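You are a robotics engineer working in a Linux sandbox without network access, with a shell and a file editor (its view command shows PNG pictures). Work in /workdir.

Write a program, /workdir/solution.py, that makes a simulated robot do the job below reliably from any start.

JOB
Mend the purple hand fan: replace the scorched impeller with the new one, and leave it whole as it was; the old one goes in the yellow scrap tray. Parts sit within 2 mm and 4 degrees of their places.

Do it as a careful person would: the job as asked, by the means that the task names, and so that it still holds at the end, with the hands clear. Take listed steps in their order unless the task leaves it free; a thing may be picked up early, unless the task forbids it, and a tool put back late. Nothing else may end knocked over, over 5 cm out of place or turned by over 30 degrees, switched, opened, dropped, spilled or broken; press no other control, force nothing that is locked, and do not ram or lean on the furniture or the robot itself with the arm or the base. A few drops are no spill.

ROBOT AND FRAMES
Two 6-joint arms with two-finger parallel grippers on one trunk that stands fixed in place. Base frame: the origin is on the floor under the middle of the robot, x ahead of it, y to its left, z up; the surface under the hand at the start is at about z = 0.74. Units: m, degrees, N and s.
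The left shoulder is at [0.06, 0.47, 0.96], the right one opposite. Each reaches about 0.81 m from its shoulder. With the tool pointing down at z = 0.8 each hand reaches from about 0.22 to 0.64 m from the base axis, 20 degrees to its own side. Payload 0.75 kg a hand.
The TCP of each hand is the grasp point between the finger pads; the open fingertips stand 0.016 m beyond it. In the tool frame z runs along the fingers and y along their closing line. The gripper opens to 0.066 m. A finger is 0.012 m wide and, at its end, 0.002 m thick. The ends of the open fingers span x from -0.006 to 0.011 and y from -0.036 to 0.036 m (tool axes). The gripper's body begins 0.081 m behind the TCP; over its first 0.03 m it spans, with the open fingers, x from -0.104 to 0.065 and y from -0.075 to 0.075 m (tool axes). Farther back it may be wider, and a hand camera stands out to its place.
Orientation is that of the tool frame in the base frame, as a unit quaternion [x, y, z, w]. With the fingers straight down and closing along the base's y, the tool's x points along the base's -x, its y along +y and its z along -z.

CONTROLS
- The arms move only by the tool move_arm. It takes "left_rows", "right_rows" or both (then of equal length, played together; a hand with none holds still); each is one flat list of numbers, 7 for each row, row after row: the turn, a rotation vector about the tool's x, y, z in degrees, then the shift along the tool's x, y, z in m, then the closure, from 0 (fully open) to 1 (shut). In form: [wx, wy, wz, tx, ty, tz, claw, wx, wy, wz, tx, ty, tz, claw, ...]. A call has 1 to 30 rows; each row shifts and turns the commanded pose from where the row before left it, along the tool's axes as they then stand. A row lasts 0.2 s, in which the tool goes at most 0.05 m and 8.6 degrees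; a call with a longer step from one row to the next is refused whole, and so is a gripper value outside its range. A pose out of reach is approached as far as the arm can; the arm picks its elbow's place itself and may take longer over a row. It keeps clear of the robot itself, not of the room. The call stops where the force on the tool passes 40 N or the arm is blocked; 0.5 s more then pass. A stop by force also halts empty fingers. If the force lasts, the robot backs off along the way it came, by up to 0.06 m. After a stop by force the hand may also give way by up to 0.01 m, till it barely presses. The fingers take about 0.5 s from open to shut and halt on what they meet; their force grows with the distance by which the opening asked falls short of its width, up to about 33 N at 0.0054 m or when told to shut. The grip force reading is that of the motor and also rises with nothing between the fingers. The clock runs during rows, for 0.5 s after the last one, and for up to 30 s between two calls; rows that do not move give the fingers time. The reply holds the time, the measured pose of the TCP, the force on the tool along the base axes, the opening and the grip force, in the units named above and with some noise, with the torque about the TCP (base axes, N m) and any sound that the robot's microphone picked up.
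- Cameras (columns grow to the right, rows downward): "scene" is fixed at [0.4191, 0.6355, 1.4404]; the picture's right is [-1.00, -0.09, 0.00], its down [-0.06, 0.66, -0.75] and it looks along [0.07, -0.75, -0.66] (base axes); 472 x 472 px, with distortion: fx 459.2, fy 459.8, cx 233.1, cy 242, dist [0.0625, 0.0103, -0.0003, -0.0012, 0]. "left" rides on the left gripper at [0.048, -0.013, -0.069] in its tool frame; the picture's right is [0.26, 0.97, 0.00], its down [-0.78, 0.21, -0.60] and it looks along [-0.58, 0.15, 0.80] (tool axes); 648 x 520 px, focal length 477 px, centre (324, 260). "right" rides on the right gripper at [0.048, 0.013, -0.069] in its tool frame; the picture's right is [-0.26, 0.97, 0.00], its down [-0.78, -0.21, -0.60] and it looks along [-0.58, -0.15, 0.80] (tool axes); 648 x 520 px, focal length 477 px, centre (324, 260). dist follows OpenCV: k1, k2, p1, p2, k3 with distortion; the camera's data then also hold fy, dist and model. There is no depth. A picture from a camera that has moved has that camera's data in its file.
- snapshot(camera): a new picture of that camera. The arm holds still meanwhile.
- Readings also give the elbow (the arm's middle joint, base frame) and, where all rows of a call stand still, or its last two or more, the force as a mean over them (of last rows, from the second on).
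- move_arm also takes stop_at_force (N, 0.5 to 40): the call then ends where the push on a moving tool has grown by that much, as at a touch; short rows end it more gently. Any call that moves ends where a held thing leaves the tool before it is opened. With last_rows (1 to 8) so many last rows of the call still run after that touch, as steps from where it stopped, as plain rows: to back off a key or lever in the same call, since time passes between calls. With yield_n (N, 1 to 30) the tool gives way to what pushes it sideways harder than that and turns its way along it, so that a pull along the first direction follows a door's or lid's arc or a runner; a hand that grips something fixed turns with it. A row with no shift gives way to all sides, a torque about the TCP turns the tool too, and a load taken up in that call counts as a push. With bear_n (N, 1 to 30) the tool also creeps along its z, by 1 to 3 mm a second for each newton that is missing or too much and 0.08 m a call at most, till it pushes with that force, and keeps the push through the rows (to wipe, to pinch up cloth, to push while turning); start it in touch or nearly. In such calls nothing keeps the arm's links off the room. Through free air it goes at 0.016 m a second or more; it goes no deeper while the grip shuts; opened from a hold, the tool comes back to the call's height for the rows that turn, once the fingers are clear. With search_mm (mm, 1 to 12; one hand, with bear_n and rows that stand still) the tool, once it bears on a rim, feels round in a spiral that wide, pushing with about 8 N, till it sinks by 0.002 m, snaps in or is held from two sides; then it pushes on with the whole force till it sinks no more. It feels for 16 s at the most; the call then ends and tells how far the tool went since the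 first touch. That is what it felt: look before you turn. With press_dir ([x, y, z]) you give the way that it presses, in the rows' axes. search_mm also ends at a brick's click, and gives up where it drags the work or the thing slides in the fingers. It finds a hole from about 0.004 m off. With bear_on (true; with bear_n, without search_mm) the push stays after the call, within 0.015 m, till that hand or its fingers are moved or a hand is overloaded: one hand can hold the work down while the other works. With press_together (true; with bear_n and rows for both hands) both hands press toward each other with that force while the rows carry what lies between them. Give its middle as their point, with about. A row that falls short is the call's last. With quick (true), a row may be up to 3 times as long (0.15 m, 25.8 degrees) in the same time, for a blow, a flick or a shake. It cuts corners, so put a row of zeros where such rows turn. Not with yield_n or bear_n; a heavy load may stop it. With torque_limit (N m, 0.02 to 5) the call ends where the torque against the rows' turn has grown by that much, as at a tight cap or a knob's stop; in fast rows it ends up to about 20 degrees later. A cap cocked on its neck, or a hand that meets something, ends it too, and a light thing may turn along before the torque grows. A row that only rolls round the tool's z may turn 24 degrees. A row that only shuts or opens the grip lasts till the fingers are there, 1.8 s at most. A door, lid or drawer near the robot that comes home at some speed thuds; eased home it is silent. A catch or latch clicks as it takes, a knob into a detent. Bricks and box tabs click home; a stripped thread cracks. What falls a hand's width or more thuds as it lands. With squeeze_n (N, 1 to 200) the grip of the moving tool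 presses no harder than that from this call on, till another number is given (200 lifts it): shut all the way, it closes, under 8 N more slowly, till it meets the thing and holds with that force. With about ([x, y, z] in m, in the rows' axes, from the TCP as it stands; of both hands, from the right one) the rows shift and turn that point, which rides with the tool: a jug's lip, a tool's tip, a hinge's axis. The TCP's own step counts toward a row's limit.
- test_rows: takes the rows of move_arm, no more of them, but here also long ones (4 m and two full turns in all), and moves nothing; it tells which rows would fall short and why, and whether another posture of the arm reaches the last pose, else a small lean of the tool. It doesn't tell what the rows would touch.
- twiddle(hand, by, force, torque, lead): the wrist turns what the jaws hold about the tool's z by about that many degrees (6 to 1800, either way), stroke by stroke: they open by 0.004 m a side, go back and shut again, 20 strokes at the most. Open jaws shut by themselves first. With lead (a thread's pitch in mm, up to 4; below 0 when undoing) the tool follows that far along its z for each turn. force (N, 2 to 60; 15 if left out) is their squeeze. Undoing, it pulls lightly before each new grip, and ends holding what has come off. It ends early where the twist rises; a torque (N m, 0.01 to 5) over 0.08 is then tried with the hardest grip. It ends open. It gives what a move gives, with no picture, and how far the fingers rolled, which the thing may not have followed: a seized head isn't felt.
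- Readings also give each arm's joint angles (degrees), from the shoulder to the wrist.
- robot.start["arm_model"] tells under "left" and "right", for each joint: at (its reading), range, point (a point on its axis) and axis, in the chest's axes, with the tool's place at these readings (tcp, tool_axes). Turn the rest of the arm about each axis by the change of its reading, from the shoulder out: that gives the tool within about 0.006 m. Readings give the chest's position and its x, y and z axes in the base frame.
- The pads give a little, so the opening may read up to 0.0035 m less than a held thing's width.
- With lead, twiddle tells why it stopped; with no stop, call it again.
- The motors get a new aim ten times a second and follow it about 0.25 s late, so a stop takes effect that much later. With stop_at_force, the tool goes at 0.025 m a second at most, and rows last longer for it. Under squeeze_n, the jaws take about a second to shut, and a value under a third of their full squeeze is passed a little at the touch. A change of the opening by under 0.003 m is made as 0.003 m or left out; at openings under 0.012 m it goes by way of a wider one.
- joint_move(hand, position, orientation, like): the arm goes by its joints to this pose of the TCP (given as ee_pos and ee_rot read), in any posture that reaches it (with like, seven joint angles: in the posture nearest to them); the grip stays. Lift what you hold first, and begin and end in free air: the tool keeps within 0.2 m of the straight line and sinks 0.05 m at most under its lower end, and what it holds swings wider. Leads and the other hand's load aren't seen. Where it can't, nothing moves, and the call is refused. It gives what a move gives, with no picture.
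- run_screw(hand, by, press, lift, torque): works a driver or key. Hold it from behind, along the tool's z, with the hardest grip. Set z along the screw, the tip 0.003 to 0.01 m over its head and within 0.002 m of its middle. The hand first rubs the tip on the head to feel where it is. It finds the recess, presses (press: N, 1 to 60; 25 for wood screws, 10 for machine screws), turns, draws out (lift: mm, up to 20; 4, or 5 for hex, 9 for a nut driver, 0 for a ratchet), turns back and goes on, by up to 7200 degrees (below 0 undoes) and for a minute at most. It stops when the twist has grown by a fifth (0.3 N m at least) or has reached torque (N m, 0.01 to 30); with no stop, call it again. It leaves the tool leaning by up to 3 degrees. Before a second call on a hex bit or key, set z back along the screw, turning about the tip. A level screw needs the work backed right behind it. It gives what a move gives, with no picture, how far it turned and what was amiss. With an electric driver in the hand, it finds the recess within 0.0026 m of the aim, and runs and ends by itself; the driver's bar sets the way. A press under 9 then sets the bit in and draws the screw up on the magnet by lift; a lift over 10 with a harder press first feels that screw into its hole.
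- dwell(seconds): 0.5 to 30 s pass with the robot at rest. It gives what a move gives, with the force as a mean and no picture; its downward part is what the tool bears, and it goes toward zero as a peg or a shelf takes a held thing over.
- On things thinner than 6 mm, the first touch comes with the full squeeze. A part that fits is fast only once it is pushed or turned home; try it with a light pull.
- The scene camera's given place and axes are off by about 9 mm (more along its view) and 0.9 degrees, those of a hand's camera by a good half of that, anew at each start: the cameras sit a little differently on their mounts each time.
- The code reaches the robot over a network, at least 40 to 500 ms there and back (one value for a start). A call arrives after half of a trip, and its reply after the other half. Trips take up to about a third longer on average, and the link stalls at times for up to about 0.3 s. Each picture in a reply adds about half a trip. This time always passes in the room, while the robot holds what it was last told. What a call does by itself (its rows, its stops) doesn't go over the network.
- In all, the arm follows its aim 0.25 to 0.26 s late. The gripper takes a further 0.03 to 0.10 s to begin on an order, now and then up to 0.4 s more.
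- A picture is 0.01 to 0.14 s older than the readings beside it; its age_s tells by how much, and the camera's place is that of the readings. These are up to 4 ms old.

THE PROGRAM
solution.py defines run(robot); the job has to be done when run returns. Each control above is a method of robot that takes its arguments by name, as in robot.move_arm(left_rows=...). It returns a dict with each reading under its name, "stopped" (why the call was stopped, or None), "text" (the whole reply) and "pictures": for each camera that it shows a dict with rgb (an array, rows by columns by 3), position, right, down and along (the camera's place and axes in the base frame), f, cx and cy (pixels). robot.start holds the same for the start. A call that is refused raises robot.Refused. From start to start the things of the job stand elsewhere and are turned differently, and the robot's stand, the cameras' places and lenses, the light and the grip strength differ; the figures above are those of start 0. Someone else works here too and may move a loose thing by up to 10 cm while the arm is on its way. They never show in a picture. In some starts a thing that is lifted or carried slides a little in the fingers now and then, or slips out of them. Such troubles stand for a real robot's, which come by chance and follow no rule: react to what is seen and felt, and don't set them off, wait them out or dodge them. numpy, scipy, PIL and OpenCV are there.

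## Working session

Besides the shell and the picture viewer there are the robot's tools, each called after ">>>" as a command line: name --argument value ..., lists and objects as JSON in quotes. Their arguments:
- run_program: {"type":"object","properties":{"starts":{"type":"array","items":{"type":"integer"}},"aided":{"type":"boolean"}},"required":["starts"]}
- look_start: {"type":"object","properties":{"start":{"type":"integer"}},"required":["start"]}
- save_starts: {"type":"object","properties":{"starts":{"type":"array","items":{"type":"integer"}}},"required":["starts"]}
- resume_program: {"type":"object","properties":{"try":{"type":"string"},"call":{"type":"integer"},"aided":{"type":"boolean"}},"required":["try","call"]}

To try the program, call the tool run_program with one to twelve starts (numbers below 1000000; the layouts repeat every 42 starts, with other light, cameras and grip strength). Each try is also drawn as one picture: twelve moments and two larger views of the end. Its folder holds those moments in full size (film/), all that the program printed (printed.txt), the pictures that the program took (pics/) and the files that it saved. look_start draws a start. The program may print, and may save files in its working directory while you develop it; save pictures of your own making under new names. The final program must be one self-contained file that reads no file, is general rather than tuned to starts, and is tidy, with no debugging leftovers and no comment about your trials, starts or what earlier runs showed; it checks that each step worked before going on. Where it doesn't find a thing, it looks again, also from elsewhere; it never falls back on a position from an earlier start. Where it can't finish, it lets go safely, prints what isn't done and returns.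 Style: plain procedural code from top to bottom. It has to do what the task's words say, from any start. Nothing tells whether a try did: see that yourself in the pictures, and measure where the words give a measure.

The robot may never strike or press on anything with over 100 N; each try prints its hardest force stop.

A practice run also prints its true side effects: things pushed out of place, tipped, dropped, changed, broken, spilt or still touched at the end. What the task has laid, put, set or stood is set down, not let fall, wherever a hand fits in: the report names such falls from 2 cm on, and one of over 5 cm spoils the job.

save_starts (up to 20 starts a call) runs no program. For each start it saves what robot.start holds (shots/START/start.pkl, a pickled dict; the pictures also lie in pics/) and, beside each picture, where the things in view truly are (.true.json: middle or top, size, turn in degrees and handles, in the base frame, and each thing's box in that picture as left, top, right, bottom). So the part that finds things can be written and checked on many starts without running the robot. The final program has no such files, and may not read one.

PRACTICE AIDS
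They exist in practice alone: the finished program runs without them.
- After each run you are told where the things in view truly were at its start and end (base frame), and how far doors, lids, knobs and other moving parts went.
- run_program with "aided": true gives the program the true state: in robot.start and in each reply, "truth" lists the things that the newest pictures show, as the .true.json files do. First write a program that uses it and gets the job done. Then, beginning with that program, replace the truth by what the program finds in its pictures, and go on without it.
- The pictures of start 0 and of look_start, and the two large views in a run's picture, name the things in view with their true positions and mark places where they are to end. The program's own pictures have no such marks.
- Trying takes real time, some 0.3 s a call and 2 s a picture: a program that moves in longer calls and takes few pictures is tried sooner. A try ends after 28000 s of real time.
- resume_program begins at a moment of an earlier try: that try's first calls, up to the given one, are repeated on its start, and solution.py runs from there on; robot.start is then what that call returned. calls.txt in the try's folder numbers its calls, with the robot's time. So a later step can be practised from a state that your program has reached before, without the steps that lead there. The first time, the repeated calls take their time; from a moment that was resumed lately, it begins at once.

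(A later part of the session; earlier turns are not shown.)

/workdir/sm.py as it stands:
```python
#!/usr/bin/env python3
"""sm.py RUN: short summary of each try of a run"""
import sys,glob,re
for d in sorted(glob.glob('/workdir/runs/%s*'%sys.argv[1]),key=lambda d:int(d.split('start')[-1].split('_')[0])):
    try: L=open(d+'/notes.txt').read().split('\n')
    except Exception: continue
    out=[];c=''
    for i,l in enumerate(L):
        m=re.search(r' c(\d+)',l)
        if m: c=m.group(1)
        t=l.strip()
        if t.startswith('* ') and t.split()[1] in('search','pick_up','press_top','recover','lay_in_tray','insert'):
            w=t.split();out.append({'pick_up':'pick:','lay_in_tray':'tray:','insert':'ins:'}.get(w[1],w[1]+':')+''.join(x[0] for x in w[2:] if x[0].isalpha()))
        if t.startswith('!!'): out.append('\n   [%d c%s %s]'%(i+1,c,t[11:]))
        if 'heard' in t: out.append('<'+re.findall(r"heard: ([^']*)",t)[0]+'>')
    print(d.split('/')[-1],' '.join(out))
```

>>> run_program --starts '[3,8,9,10,11,24,12,6,13,15,19,26]' --aided true

```text
start 3: the program ran to its end; ended at 324 s after 241 calls; force stops 0; side effects: none; picture: runs/018_start3/film.png
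truly, at the start (base frame, m): air duct middle [0.405, 0.145, 0.792], turned -90.0 degrees; new impeller middle [0.352, -0.093, 0.747], turned 118.0 degrees; rear cup middle [0.405, 0.145, 0.796], turned -90.0 degrees; scorched impeller middle [0.405, 0.145, 0.791], turned -90.0 degrees; yellow scrap tray top [0.52, -0.005, 0.744], turned -90.0 degrees; rejected hand fan middle [0.405, 0.088, 0.768], turned -90.0 degrees; yellow scrap tray middle [0.52, -0.005, 0.752], turned -90.0 degrees
truly, at the end (base frame, m): air duct middle [0.406, 0.145, 0.792], turned -92.0 degrees; new impeller middle [0.406, 0.145, 0.791], turned 116.0 degrees; rear cup middle [0.406, 0.145, 0.796], turned -90.0 degrees; scorched impeller middle [0.539, -0.008, 0.751], turned -76.0 degrees; yellow scrap tray top [0.52, -0.005, 0.744], turned -90.0 degrees; guide pillar middle [0.51, -0.373, 0.766], turned -90.0 degrees; guide pillar middle [0.51, -0.328, 0.766], turned -90.0 degrees; guide pillar middle [0.51, -0.418, 0.766], turned -90.0 degrees; guide pillar middle [0.51, -0.463, 0.766], turned -90.0 degrees; pillar block middle [0.51, -0.395, 0.748], turned -90.0 degrees; rejected hand fan middle [0.406, 0.088, 0.768], turned -90.0 degrees; core insert middle [0.595, -0.38, 0.756], turned -90.0 degrees; core insert middle [0.595, -0.455, 0.756], turned -90.0 degrees
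The fan is mended and the scorched impeller lies in the tray.

start 8: the program ran to its end; ended at 405 s after 257 calls; force stops 0; side effects: none; picture: runs/018_start8/film.png
truly, at the start (base frame, m): air duct middle [0.355, 0.095, 0.792], turned -90.0 degrees; new impeller middle [0.465, 0.181, 0.747], turned -47.0 degrees; rear cup middle [0.355, 0.095, 0.796], turned -90.0 degrees; scorched impeller middle [0.355, 0.095, 0.791], turned -90.0 degrees; yellow scrap tray top [0.47, -0.055, 0.744], turned -90.0 degrees; rejected hand fan middle [0.355, 0.038, 0.768], turned -90.0 degrees; yellow scrap tray middle [0.47, -0.055, 0.752], turned -90.0 degrees; hand fan leaflet middle [0.669, 0.022, 0.873], turned -90.0 degrees; guide pillar middle [0.46, -0.378, 0.766], turned -90.0 degrees; guide pillar middle [0.46, -0.423, 0.766], turned -90.0 degrees
truly, at the end (base frame, m): air duct middle [0.355, 0.095, 0.792], turned -91.0 degrees; new impeller middle [0.355, 0.095, 0.791], turned -38.0 degrees; rear cup middle [0.355, 0.095, 0.796], turned -91.0 degrees; scorched impeller middle [0.481, -0.059, 0.751], turned -81.0 degrees; yellow scrap tray top [0.468, -0.053, 0.744], turned -90.0 degrees; guide pillar middle [0.46, -0.378, 0.766], turned -90.0 degrees; guide pillar middle [0.46, -0.423, 0.766], turned -90.0 degrees; guide pillar middle [0.46, -0.468, 0.766], turned -90.0 degrees; pillar block middle [0.46, -0.445, 0.748], turned -90.0 degrees; guide pillar middle [0.46, -0.513, 0.766], turned -90.0 degrees; core insert middle [0.545, -0.43, 0.756], turned -90.0 degrees; core insert middle [0.545, -0.505, 0.756], turned -90.0 degrees; rejected hand fan middle [0.355, 0.038, 0.768], turned -90.0 degrees; yellow scrap tray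 middle [0.468, -0.053, 0.752], turned -90.0 degrees
The fan is mended and the scorched impeller lies in the tray.

start 9: the program ran to its end; ended at 397 s after 261 calls; force stops 0; side effects: none; picture: runs/018_start9/film.png
truly, at the start (base frame, m): air duct middle [0.455, 0.045, 0.792], turned -90.0 degrees; new impeller middle [0.358, -0.166, 0.747], turned -164.0 degrees; rear cup middle [0.455, 0.045, 0.796], turned -90.0 degrees; yellow scrap tray top [0.344, 0.02, 0.744], turned -9.0 degrees; rejected hand fan middle [0.455, -0.012, 0.768], turned -90.0 degrees; yellow scrap tray middle [0.344, 0.02, 0.752], turned -9.0 degrees; hand fan leaflet middle [0.675, -0.088, 0.873], turned -111.0 degrees
truly, at the end (base frame, m): air duct middle [0.455, 0.044, 0.792], turned -91.0 degrees; new impeller middle [0.455, 0.045, 0.791], turned -90.0 degrees; rear cup middle [0.455, 0.045, 0.796], turned -90.0 degrees; scorched impeller middle [0.343, 0.01, 0.751], turned -134.0 degrees; yellow scrap tray top [0.345, 0.019, 0.744], turned -9.0 degrees; guide pillar middle [0.56, -0.427, 0.766], turned -90.0 degrees; guide pillar middle [0.56, -0.472, 0.766], turned -90.0 degrees; guide pillar middle [0.56, -0.517, 0.766], turned -90.0 degrees; pillar block middle [0.56, -0.495, 0.748], turned -90.0 degrees; guide pillar middle [0.56, -0.562, 0.766], turned -90.0 degrees; yellow scrap tray middle [0.345, 0.019, 0.752], turned -9.0 degrees
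The fan is mended and the scorched impeller lies in the tray.

start 10: the program ran to its end; ended at 480 s after 354 calls; force stops 0; side effects: none; picture: runs/018_start10/film.png
truly, at the start (base frame, m): air duct middle [0.455, 0.045, 0.792], turned -90.0 degrees; new impeller middle [0.35, -0.3, 0.747], turned 94.0 degrees; rear cup middle [0.455, 0.045, 0.796], turned -90.0 degrees; scorched impeller middle [0.455, 0.045, 0.791], turned -90.0 degrees; yellow scrap tray top [0.57, -0.105, 0.744], turned -90.0 degrees; rejected hand fan middle [0.455, -0.012, 0.768], turned -90.0 degrees; yellow scrap tray middle [0.57, -0.105, 0.752], turned -90.0 degrees; guide pillar middle [0.56, -0.427, 0.766], turned -90.0 degrees; guide pillar middle [0.56, -0.472, 0.766], turned -90.0 degrees; pillar block middle [0.56, -0.495, 0.748], turned -90.0 degrees; guide pillar middle [0.56, -0.517, 0.766], turned -90.0 degrees
truly, at the end (base frame, m): air duct middle [0.455, 0.044, 0.792], turned -91.0 degrees; new impeller middle [0.455, 0.044, 0.791], turned 115.0 degrees; rear cup middle [0.455, 0.044, 0.796], turned -90.0 degrees; scorched impeller middle [0.577, -0.106, 0.751], turned -154.0 degrees; yellow scrap tray top [0.572, -0.104, 0.744], turned -90.0 degrees; guide pillar middle [0.56, -0.427, 0.766], turned -90.0 degrees; guide pillar middle [0.56, -0.472, 0.766], turned -90.0 degrees; guide pillar middle [0.56, -0.517, 0.766], turned -90.0 degrees; pillar block middle [0.56, -0.495, 0.748], turned -90.0 degrees; guide pillar middle [0.56, -0.562, 0.766], turned -90.0 degrees
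Trouble: the fan is not seen clearly
Trouble: the new impeller is not where it was
The fan is mended and the scorched impeller lies in the tray.

start 11: the program ran to its end; ended at 410 s after 255 calls; force stops 0; side effects: none; picture: runs/018_start11/film.png
truly, at the start (base frame, m): air duct middle [0.405, 0.145, 0.792], turned -90.0 degrees; new impeller middle [0.237, 0.1, 0.747], turned 102.0 degrees; rear cup middle [0.405, 0.145, 0.796], turned -90.0 degrees; scorched impeller middle [0.405, 0.145, 0.791], turned -90.0 degrees; yellow scrap tray top [0.52, -0.005, 0.744], turned -90.0 degrees; rejected hand fan middle [0.405, 0.088, 0.768], turned -90.0 degrees; yellow scrap tray middle [0.52, -0.005, 0.752], turned -90.0 degrees; guide pillar middle [0.51, -0.328, 0.766], turned -90.0 degrees; hand fan leaflet middle [0.687, 0.075, 0.873], turned -90.0 degrees; guide pillar middle [0.51, -0.373, 0.766], turned -90.0 degrees
truly, at the end (base frame, m): air duct middle [0.405, 0.145, 0.792], turned -91.0 degrees; new impeller middle [0.405, 0.145, 0.791], turned 163.0 degrees; rear cup middle [0.405, 0.145, 0.796], turned -90.0 degrees; scorched impeller middle [0.523, -0.003, 0.751], turned -91.0 degrees; yellow scrap tray top [0.519, -0.003, 0.744], turned -90.0 degrees; guide pillar middle [0.51, -0.373, 0.766], turned -90.0 degrees; guide pillar middle [0.51, -0.328, 0.766], turned -90.0 degrees; guide pillar middle [0.51, -0.418, 0.766], turned -90.0 degrees; pillar block middle [0.51, -0.395, 0.748], turned -90.0 degrees; guide pillar middle [0.51, -0.463, 0.766], turned -90.0 degrees; rejected hand fan middle [0.405, 0.088, 0.768], turned -90.0 degrees; core insert middle [0.595, -0.38, 0.756], turned -90.0 degrees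; core insert middle [0.595, -0.455, 0.756], turned -90.0 degrees
The fan is mended and the scorched impeller lies in the tray.

start 24: the program ran to its end; ended at 345 s after 242 calls; force stops 0; side effects: none; picture: runs/018_start24/film.png
truly, at the start (base frame, m): air duct middle [0.355, 0.095, 0.792], turned -90.0 degrees; new impeller middle [0.236, 0.139, 0.747], turned 63.0 degrees; rear cup middle [0.355, 0.095, 0.796], turned -90.0 degrees; scorched impeller middle [0.355, 0.095, 0.791], turned -90.0 degrees; yellow scrap tray top [0.328, -0.138, 0.744], turned 152.0 degrees; yellow scrap tray middle [0.328, -0.138, 0.752], turned 152.0 degrees; rejected hand fan middle [0.355, 0.038, 0.768], turned -90.0 degrees; hand fan leaflet middle [0.624, -0.017, 0.873], turned -106.0 degrees
truly, at the end (base frame, m): air duct middle [0.355, 0.094, 0.792], turned -90.0 degrees; new impeller middle [0.355, 0.095, 0.791], turned 168.0 degrees; rear cup middle [0.355, 0.095, 0.796], turned -90.0 degrees; scorched impeller middle [0.327, -0.15, 0.751], turned -125.0 degrees; yellow scrap tray top [0.327, -0.139, 0.744], turned 151.0 degrees; guide pillar middle [0.46, -0.378, 0.766], turned -90.0 degrees; guide pillar middle [0.46, -0.423, 0.766], turned -90.0 degrees; guide pillar middle [0.46, -0.468, 0.766], turned -90.0 degrees; pillar block middle [0.46, -0.445, 0.748], turned -90.0 degrees; guide pillar middle [0.46, -0.513, 0.766], turned -90.0 degrees; yellow scrap tray middle [0.327, -0.139, 0.752], turned 151.0 degrees; core insert middle [0.545, -0.43, 0.756], turned -90.0 degrees; rejected hand fan middle [0.355, 0.038, 0.768], turned -90.0 degrees; core insert middle [0.545, -0.505, 0.756], turned -90.0 degrees
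The fan is mended and the scorched impeller lies in the tray.

start 12: the program ran to its end; ended at 394 s after 241 calls; force stops 0; side effects: none; picture: runs/018_start12/film.png
truly, at the start (base frame, m): air duct middle [0.405, 0.095, 0.792], turned -90.0 degrees; new impeller middle [0.284, 0.1, 0.747], turned 73.0 degrees; rear cup middle [0.405, 0.095, 0.796], turned -90.0 degrees; scorched impeller middle [0.405, 0.095, 0.791], turned -90.0 degrees; yellow scrap tray top [0.301, -0.096, 0.744], turned -93.0 degrees; yellow scrap tray middle [0.301, -0.096, 0.752], turned -93.0 degrees; rejected hand fan middle [0.405, 0.038, 0.768], turned -90.0 degrees; guide pillar middle [0.51, -0.423, 0.766], turned -90.0 degrees
truly, at the end (base frame, m): air duct middle [0.404, 0.095, 0.792], turned -91.0 degrees; new impeller middle [0.405, 0.095, 0.791], turned 65.0 degrees; rear cup middle [0.405, 0.095, 0.796], turned -90.0 degrees; scorched impeller middle [0.301, -0.105, 0.751], turned -81.0 degrees; yellow scrap tray top [0.301, -0.096, 0.744], turned -93.0 degrees; guide pillar middle [0.51, -0.378, 0.766], turned -90.0 degrees; guide pillar middle [0.51, -0.423, 0.766], turned -90.0 degrees; guide pillar middle [0.51, -0.468, 0.766], turned -90.0 degrees; pillar block middle [0.51, -0.445, 0.748], turned -90.0 degrees; guide pillar middle [0.51, -0.513, 0.766], turned -90.0 degrees; yellow scrap tray middle [0.301, -0.096, 0.752], turned -93.0 degrees; core insert middle [0.595, -0.43, 0.756], turned -90.0 degrees; rejected hand fan middle [0.405, 0.038, 0.768], turned -90.0 degrees; core insert middle [0.595, -0.505, 0.756], turned -90.0 degrees
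The fan is mended and the scorched impeller lies in the tray.

start 6: the program ran to its end; ended at 429 s after 252 calls; force stops 0; side effects: none; picture: runs/018_start6/film.png
truly, at the start (base frame, m): air duct middle [0.455, 0.145, 0.792], turned -90.0 degrees; new impeller middle [0.357, 0.092, 0.747], turned -139.0 degrees; rear cup middle [0.455, 0.145, 0.796], turned -90.0 degrees; scorched impeller middle [0.455, 0.145, 0.791], turned -90.0 degrees; yellow scrap tray top [0.57, -0.005, 0.744], turned -90.0 degrees; rejected hand fan middle [0.455, 0.088, 0.768], turned -90.0 degrees; yellow scrap tray middle [0.57, -0.005, 0.752], turned -90.0 degrees; guide pillar middle [0.56, -0.328, 0.766], turned -90.0 degrees; guide pillar middle [0.56, -0.373, 0.766], turned -90.0 degrees; pillar block middle [0.56, -0.395, 0.748], turned -90.0 degrees; guide pillar middle [0.56, -0.418, 0.766], turned -90.0 degrees
truly, at the end (base frame, m): air duct middle [0.456, 0.145, 0.792], turned -92.0 degrees; new impeller middle [0.456, 0.145, 0.791], turned -142.0 degrees; rear cup middle [0.456, 0.145, 0.796], turned -90.0 degrees; scorched impeller middle [0.58, 0.0, 0.751], turned -88.0 degrees; yellow scrap tray top [0.568, -0.003, 0.744], turned -90.0 degrees; guide pillar middle [0.56, -0.373, 0.766], turned -90.0 degrees; guide pillar middle [0.56, -0.328, 0.766], turned -90.0 degrees; guide pillar middle [0.56, -0.418, 0.766], turned -90.0 degrees; pillar block middle [0.56, -0.395, 0.748], turned -90.0 degrees; guide pillar middle [0.56, -0.463, 0.766], turned -90.0 degrees; rejected hand fan middle [0.456, 0.088, 0.768], turned -90.0 degrees; core insert middle [0.645, -0.38, 0.756], turned -90.0 degrees
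The fan is mended and the scorched impeller lies in the tray.

start 13: the program ran to its end; ended at 389 s after 285 calls; force stops 0; side effects: none; picture: runs/018_start13/film.png
truly, at the start (base frame, m): air duct middle [0.355, 0.095, 0.792], turned -90.0 degrees; new impeller middle [0.243, 0.004, 0.747], turned 104.0 degrees; rear cup middle [0.355, 0.095, 0.796], turned -90.0 degrees; scorched impeller middle [0.355, 0.095, 0.791], turned -90.0 degrees; yellow scrap tray top [0.47, -0.055, 0.744], turned -90.0 degrees; rejected hand fan middle [0.355, 0.038, 0.768], turned -90.0 degrees; yellow scrap tray middle [0.47, -0.055, 0.752], turned -90.0 degrees
truly, at the end (base frame, m): air duct middle [0.355, 0.094, 0.792], turned -90.0 degrees; new impeller middle [0.355, 0.094, 0.791], turned -142.0 degrees; rear cup middle [0.355, 0.094, 0.796], turned -90.0 degrees; scorched impeller middle [0.482, -0.063, 0.751], turned -82.0 degrees; yellow scrap tray top [0.473, -0.054, 0.744], turned -90.0 degrees; guide pillar middle [0.46, -0.378, 0.766], turned -90.0 degrees; guide pillar middle [0.46, -0.423, 0.766], turned -90.0 degrees; guide pillar middle [0.46, -0.468, 0.766], turned -90.0 degrees; pillar block middle [0.46, -0.445, 0.748], turned -90.0 degrees; guide pillar middle [0.46, -0.513, 0.766], turned -90.0 degrees; core insert middle [0.545, -0.43, 0.756], turned -90.0 degrees; core insert middle [0.545, -0.505, 0.756], turned -90.0 degrees; rejected hand fan middle [0.355, 0.037, 0.768], turned -90.0 degrees; yellow scrap tray middle [0.473, -0.054, 0.752], turned -90.0 degrees
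The fan is mended and the scorched impeller lies in the tray.

start 15: the program ran to its end; ended at 379 s after 252 calls; force stops 0; side effects: none; picture: runs/018_start15/film.png
truly, at the start (base frame, m): air duct middle [0.355, 0.195, 0.792], turned -90.0 degrees; new impeller middle [0.469, 0.189, 0.747], turned 91.0 degrees; rear cup middle [0.355, 0.195, 0.796], turned -90.0 degrees; scorched impeller middle [0.355, 0.195, 0.791], turned -90.0 degrees; yellow scrap tray top [0.47, 0.045, 0.744], turned -90.0 degrees; rejected hand fan middle [0.355, 0.138, 0.768], turned -90.0 degrees; yellow scrap tray middle [0.47, 0.045, 0.752], turned -90.0 degrees; guide pillar middle [0.46, -0.277, 0.766], turned -90.0 degrees; guide pillar middle [0.46, -0.322, 0.766], turned -90.0 degrees; pillar block middle [0.46, -0.345, 0.748], turned -90.0 degrees
truly, at the end (base frame, m): air duct middle [0.354, 0.195, 0.792], turned -90.0 degrees; new impeller middle [0.355, 0.195, 0.791], turned 116.0 degrees; rear cup middle [0.355, 0.195, 0.796], turned -91.0 degrees; scorched impeller middle [0.473, 0.036, 0.751], turned -61.0 degrees; yellow scrap tray top [0.47, 0.045, 0.744], turned -90.0 degrees; guide pillar middle [0.46, -0.367, 0.766], turned -90.0 degrees; guide pillar middle [0.46, -0.322, 0.766], turned -90.0 degrees; guide pillar middle [0.46, -0.412, 0.766], turned -90.0 degrees; guide pillar middle [0.46, -0.277, 0.766], turned -90.0 degrees; pillar block middle [0.46, -0.345, 0.748], turned -90.0 degrees; rejected hand fan middle [0.355, 0.138, 0.768], turned -90.0 degrees; core insert middle [0.545, -0.33, 0.756], turned -90.0 degrees; core insert middle [0.545, -0.405, 0.756], turned -90.0 degrees
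The fan is mended and the scorched impeller lies in the tray.

start 19: the program ran to its end; ended at 330 s after 246 calls; force stops 0; side effects: none; picture: runs/018_start19/film.png
truly, at the start (base frame, m): air duct middle [0.455, 0.195, 0.792], turned -90.0 degrees; new impeller middle [0.428, -0.041, 0.747], turned -104.0 degrees; rear cup middle [0.455, 0.195, 0.796], turned -90.0 degrees; scorched impeller middle [0.455, 0.195, 0.791], turned -90.0 degrees; yellow scrap tray top [0.57, 0.045, 0.744], turned -90.0 degrees; rejected hand fan middle [0.455, 0.138, 0.768], turned -90.0 degrees; yellow scrap tray middle [0.57, 0.045, 0.752], turned -90.0 degrees; hand fan leaflet middle [0.777, 0.077, 0.873], turned -81.0 degrees; guide pillar middle [0.56, -0.277, 0.766], turned -90.0 degrees
truly, at the end (base frame, m): air duct middle [0.456, 0.195, 0.792], turned -92.0 degrees; new impeller middle [0.456, 0.195, 0.791], turned -90.0 degrees; rear cup middle [0.456, 0.195, 0.796], turned -91.0 degrees; scorched impeller middle [0.585, 0.038, 0.751], turned -84.0 degrees; yellow scrap tray top [0.568, 0.048, 0.744], turned -90.0 degrees; rejected hand fan middle [0.455, 0.138, 0.768], turned -90.0 degrees; guide pillar middle [0.56, -0.367, 0.766], turned -90.0 degrees; guide pillar middle [0.56, -0.322, 0.766], turned -90.0 degrees; guide pillar middle [0.56, -0.412, 0.766], turned -90.0 degrees; guide pillar middle [0.56, -0.277, 0.766], turned -90.0 degrees; pillar block middle [0.56, -0.345, 0.748], turned -90.0 degrees; core insert middle [0.645, -0.33, 0.756], turned -90.0 degrees; core insert middle [0.645, -0.405, 0.756], turned -90.0 degrees
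The fan is mended and the scorched impeller lies in the tray.

start 26: the program ran to its end; ended at 485 s after 264 calls; force stops 0; side effects: none; picture: runs/018_start26/film.png
truly, at the start (base frame, m): air duct middle [0.355, 0.095, 0.792], turned -90.0 degrees; new impeller middle [0.277, -0.237, 0.747], turned -168.0 degrees; rear cup middle [0.355, 0.095, 0.796], turned -90.0 degrees; scorched impeller middle [0.355, 0.095, 0.791], turned -90.0 degrees; yellow scrap tray top [0.47, -0.055, 0.744], turned -90.0 degrees; rejected hand fan middle [0.355, 0.038, 0.768], turned -90.0 degrees; yellow scrap tray middle [0.47, -0.055, 0.752], turned -90.0 degrees; hand fan leaflet middle [0.652, 0.045, 0.873], turned -85.0 degrees; guide pillar middle [0.46, -0.378, 0.766], turned -90.0 degrees; guide pillar middle [0.46, -0.423, 0.766], turned -90.0 degrees; pillar block middle [0.46, -0.445, 0.748], turned -90.0 degrees
truly, at the end (base frame, m): air duct middle [0.355, 0.095, 0.792], turned -91.0 degrees; new impeller middle [0.355, 0.095, 0.791], turned -142.0 degrees; rear cup middle [0.355, 0.095, 0.796], turned -91.0 degrees; scorched impeller middle [0.471, -0.051, 0.751], turned -97.0 degrees; yellow scrap tray top [0.469, -0.057, 0.744], turned -90.0 degrees; guide pillar middle [0.46, -0.378, 0.766], turned -90.0 degrees; guide pillar middle [0.46, -0.423, 0.766], turned -90.0 degrees; guide pillar middle [0.46, -0.468, 0.766], turned -90.0 degrees; pillar block middle [0.46, -0.445, 0.748], turned -90.0 degrees; core insert middle [0.545, -0.43, 0.756], turned -90.0 degrees; core insert middle [0.545, -0.505, 0.756], turned -90.0 degrees; rejected hand fan middle [0.355, 0.038, 0.768], turned -90.0 degrees; yellow scrap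 tray middle [0.469, -0.057, 0.752], turned -90.0 degrees
The fan is mended and the scorched impeller lies in the tray.
```

```bash
cd /workdir && ./sm.py 018 && cp solution.py v/sol_018.py && cp -r src v/src_018
```

```text
018_start3 <pop> <pop> tray:l pick:nil ins:ni <snap> pick:dl ins:d pick:cl ins:c <snap>
018_start6 <pop> <pop> tray:l pick:nil ins:ni <snap> pick:dl ins:d pick:cl ins:c <snap>
018_start8 <pop> <pop> tray:l pick:nil ins:ni <snap> pick:dl ins:d pick:cl ins:c <snap>
018_start9 <pop> <pop> tray:l pick:nil ins:ni <snap> pick:dl ins:d pick:cl ins:c <snap>
018_start10 
   [23 c17 the fan is not seen clearly] recover:t <pop> <pop> pick:oir tray:r pick:nir 
   [299 c197 the new impeller is not where it was] recover:ni pick:nir pick:nil ins:ni <snap> pick:dl ins:d pick:cl ins:c <snap>
018_start11 <pop> <pop> tray:l pick:nil ins:ni <snap> pick:dl ins:d pick:cl ins:c <snap>
018_start12 <pop> <pop> tray:l pick:nil ins:ni <snap> pick:dl ins:d pick:cl ins:c <snap>
018_start13 <pop> <pop> tray:l pick:nil ins:ni <snap> pick:dl ins:d pick:cl ins:c <snap>
018_start15 <pop> <pop> tray:l pick:nil ins:ni <snap> pick:dl ins:d pick:cl ins:c <snap>
018_start19 <pop> <pop> tray:l pick:nil ins:ni <snap> pick:dl ins:d pick:cl ins:c <snap>
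018_start24 <pop> <pop> tray:l pick:nil ins:ni <snap> pick:dl ins:d pick:cl ins:c <snap>
018_start26 <pop> <pop> tray:l pick:nir pick:nil ins:ni <snap> pick:dl ins:d pick:cl ins:c <snap>
```

View /workdir/runs/018_start10/film.png

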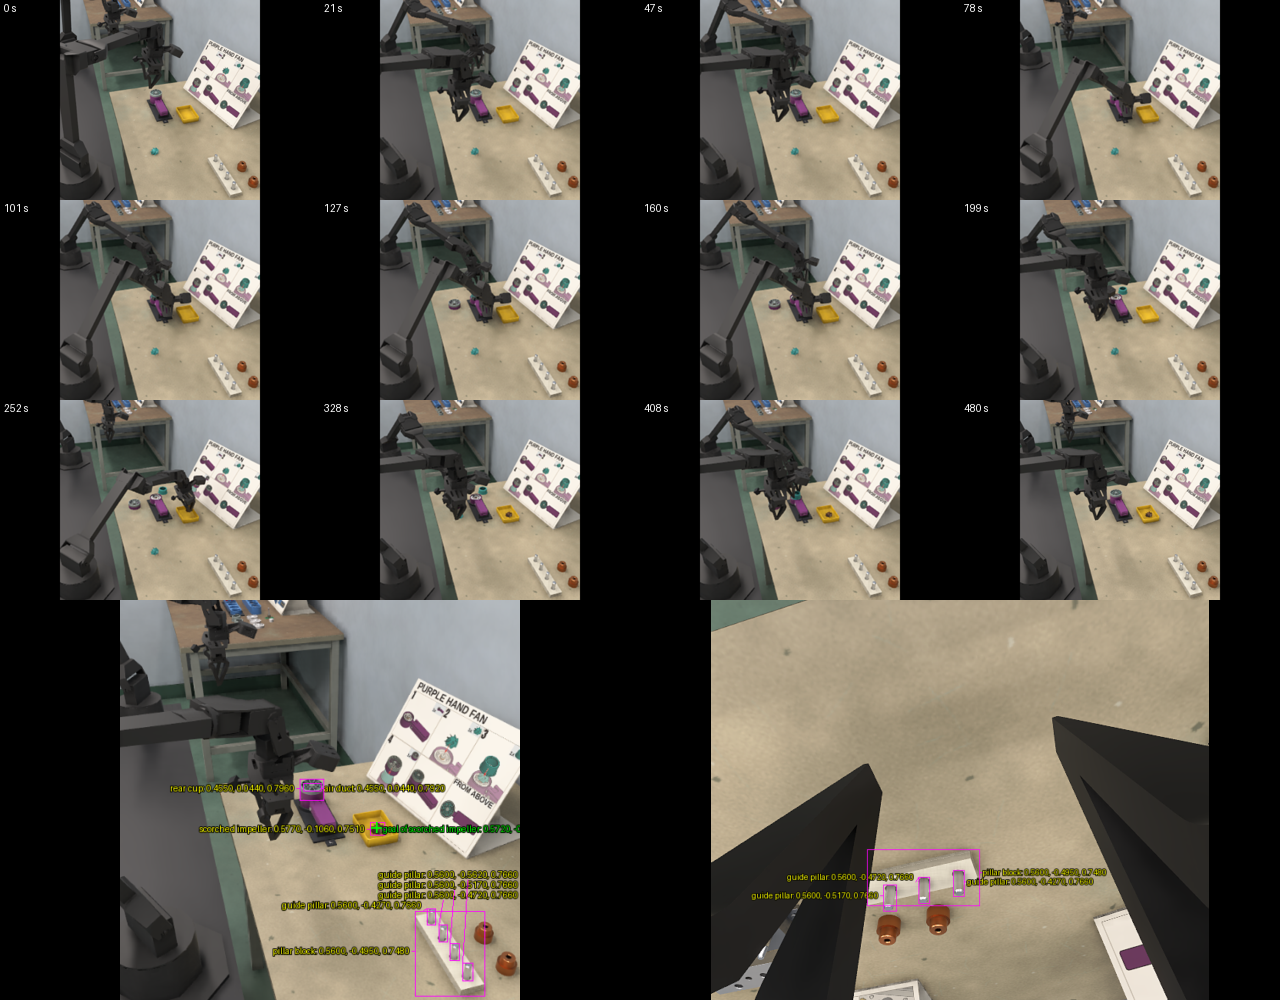

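```bash
cd /workdir && sed -n 1,50p runs/018_start10/notes.txt | cut -c1-220; echo ...; sed -n 280,320p runs/018_start10/notes.txt | cut -c1-220
```

```text
* survey 
  > l c1 t2 tip [275.6 360.3 248.2] F [ 3.4 -2.9  2. ]  w65.9   
  > r c2 t4 tip [ 244.1 -225.1  246.8] F [3.5 4.1 1.2]  w65.9   
  # s1 c3 cup(455 45 42 y0 t0) duct(455 45 39 y0 t0) old(455 45 44 y0 t0) new(350 -300 0 y184 t0) fan(455 -12 6 y0 t0) tray(570 -105 0 y0 t0)
  > r c4 t6 tip [245.8 -39.4 244.5] F [-2.6 -6.7 -2.9]  w65.9   
  # s2 c5
  > r c6 t9 tip [ 275.  -360.2  246.5] F [2.6 3.3 1.1]  w65.9   
  > l c7 t10 tip [244.4 221.5 244.2] F [-2.   3.  -2.3]  w65.9   
  # s3 c8
  > l c9 t12 tip [243.2  41.9 243.8] F [-3.4  7.7 -2.6]  w65.9   
  # s4 c10
  > l c11 t16 tip [273.7 358.4 247.1] F [ 4.3 -2.3  0.6]  w65.9   
  * anchor_fixture 
    > l c12 t19 tip [389.4  23.7 152.7] F [-6.6  8.  -0.7]  w65.9   
    # s5 c13
    = sight_fan False bias [19.3 16.5 -3.6 -2.2 -5.4 -0.7] body [-1.  -0.4 -0.2] off [ 0.1 -0.1  0.   0.3  0.2 -0.8] [66 55 17] [46, 27, 21]
    > l c14 t21 tip [471.1 114.  151.7] F [ 7.8 -7.3 -0.3]  w65.9   
    # s6 c15
    = sight_fan False bias [14.9 12.9  7.3  4.  -9.1  0.1] body [ 0.2 -0.1 -0. ] off [ 0.  -0.   0.   0.  -0.  -0.1] [17  0 18] [2, 0, 15]
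    > l c16 t23 tip [402.7 107.8 135.4] F [ 5.8 -6.1 -0.1]  w65.9   
    # s7 c17
    = sight_fan True bias [27.8  9.4  0.6  0.2 -2.1 -0.5] body [-0.7  0.4 -0. ] off [-0.  -0.   0.1  0.2  0.1 -0. ] [100  95  95] [57, 38, 128]
    !! Trouble the fan is not seen clearly
* recover  table
  > l c18 t24 tip [431.  117.4 136. ] F [ 5.8 -6.6 -1.2]  w65.9   
  > r c19 t25 tip [ 274.3 -360.7  246.5] F [ 1.   2.3 -0.2]  w65.9   
* survey 
  > l c20 t27 tip [276.7 359.3 246.5] F [ 3.8 -3.4  1.4]  w65.9   
  > r c21 t29 tip [ 243.9 -223.3  244.1] F [-2.7 -3.8 -2.3]  w65.9   
  # s8 c22
  > r c23 t31 tip [243.8 -42.3 240.9] F [-2.8 -6.8 -1. ]  w65.9   
  # s9 c24
  > r c25 t34 tip [ 274.1 -359.7  246.6] F [3.1 2.8 1.4]  w65.9   
  > l c26 t36 tip [244.  221.4 244.5] F [-2.2  3.3 -2.5]  w65.9   
  # s10 c27
  > l c28 t38 tip [243.7  41.1 245.3] F [-4.1  7.8 -0.5]  w65.9   
  # s11 c29
  > l c30 t41 tip [275.3 359.  246.8] F [ 3.1 -3.7  1.4]  w65.9   
  * anchor_fixture 
    > l c31 t45 tip [391.4  23.9 154.5] F [-5.3  8.1 -0.1]  w65.9   
    # s12 c32
    = sight_fan True bias [27.2  8.9  1.  -0.2 -2.1 -0.1] body [-0.7  0.2  0. ] off [-0.1 -0.   0.   0.   0.1 -0.2] [95 84 91] [79, 41, 75]
    > l c33 t47 tip [470.7 114.3 152. ] F [ 8.1 -8.  -0.2]  w65.9   
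    # s13 c34
    = sight_fan True bias [27.6 10.8  0.2  0.1 -2.2 -0.1] body [-0.5  0.6  0.1] off [-0.1 -0.1  0.   0.3  0.1 -0.2] [100 100  94] [60, 20, 116]
    > l c35 t48 tip [403.4 107.8 135.7] F [ 4.9 -6.  -0.2]  w65.9   
    # s14 c36
    = sight_fan True bias [27.3  9.1  0.6  0.1 -2.1 -0.4] body [-0.7  0.2  0.1] off [-0.   0.   0.1  0.1 -0.  -0.1] [95 92 94] [78, 45, 127]
  = anchor_fixture [458.3  49.    0. ] y0.0 t0.0
  > l c37 t51 tip [275.6 359.8 247. ] F [ 3.7 -2.6  0.6]  w65.9   
...
    > r c189 t266 tip [578.7 -99.   37.8] F [ 0.5  0.  -1.7]  w65.5   
  * locate  tray right
    > r c190 t267 tip [580.  -97.4  60.5] F [ 0.4  0.4 -3.2]  w65.5   
    > r c191 t269 tip [ 482.3 -136.    92.9] F [ 6.3  5.1 -2.1]  w65.5   
    # s41 c192 old(577 -106 4 y-64 t0)
    = match_thing s41 tray [ 576.9 -100.2   -1.2] y90.9 t1.2 0.94
  = seen_in_tray True
* put_on  new impeller
  * fetch  new impeller
    * locate  new impeller
      > r c193 t271 tip [ 296.2 -306.7   61.7] F [ 3.2  2.1 -2.9]  w65.5   
      # s42 c194
      = match_thing s42 new impeller [ 352.  -293.8    0.5] y-19.8 t0.4 0.99
    * pick_up  new impeller right 0.888 0.0873
      * grasp  new impeller right 0.888 0.0873
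        > r c195 t273 tip [ 296.4 -308.7   61.8] F [ 2.2  1.3 -3.3]  w49.7   
        > r c196 t274 tip [ 352.4 -290.    37.9] F [-4.5 -1.3  1.2]  w49.7   
        # s43 c197 new(380 -224 0 y185 t0)
        = match_thing s43 new impeller [ 352.  -293.8    0. ] y-19.8 t0.0 0.00
        !! Trouble the new impeller is not where it was
* recover  new impeller
  > l c198 t276 tip [277.  361.6 243.3] F [-0.2 -1.   0. ]  w50.4   
  > l c199 t277 tip [277.2 361.6 243.3] F [-0.3  0.7  0.5]  w65.9   
  > r c200 t280 tip [ 354.6 -290.9   96.3] F [ 0.1 -0.2 -3.9]  w49.7   
  > r c201 t281 tip [ 355.2 -291.1   96.7] F [ 0.6  1.2 -3.2]  w65.5   
* put_on  new impeller
  * fetch  new impeller
    * locate  new impeller
      > r c202 t282 tip [ 301.1 -308.6   60.4] F [ 2.7  1.6 -2. ]  w65.5   
      # s44 c203
      = match_thing s44 new impeller [ 352.  -293.8    0. ] y-19.8 t0.0 0.00
      = match_thing s44 new impeller [ 379.2 -216.7    1.4] y-18.3 t1.0 0.98
      > r c204 t284 tip [ 324.9 -240.3   55. ] F [-1.8 -2.8  0.9]  w65.5   
      # s45 c205
      = match_thing s45 new impeller [ 379.9 -214.6    1.5] y-18.5 t0.6 0.95
    * pick_up  new impeller right 0.998 0.175
      * grasp  new impeller right 0.998 0.175
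        > r c206 t286 tip [ 325.  -239.8   55.1] F [-0.9 -2.4  1. ]  w49.7   
        > r c207 t287 tip [ 380.5 -213.1   39.9] F [-3.6 -1.7  0.1]  w49.7   
        # s46 c208
        = match_thing s46 new impeller [ 380.9 -217.7    1.4] y-18.8 t0.3 0.99
```

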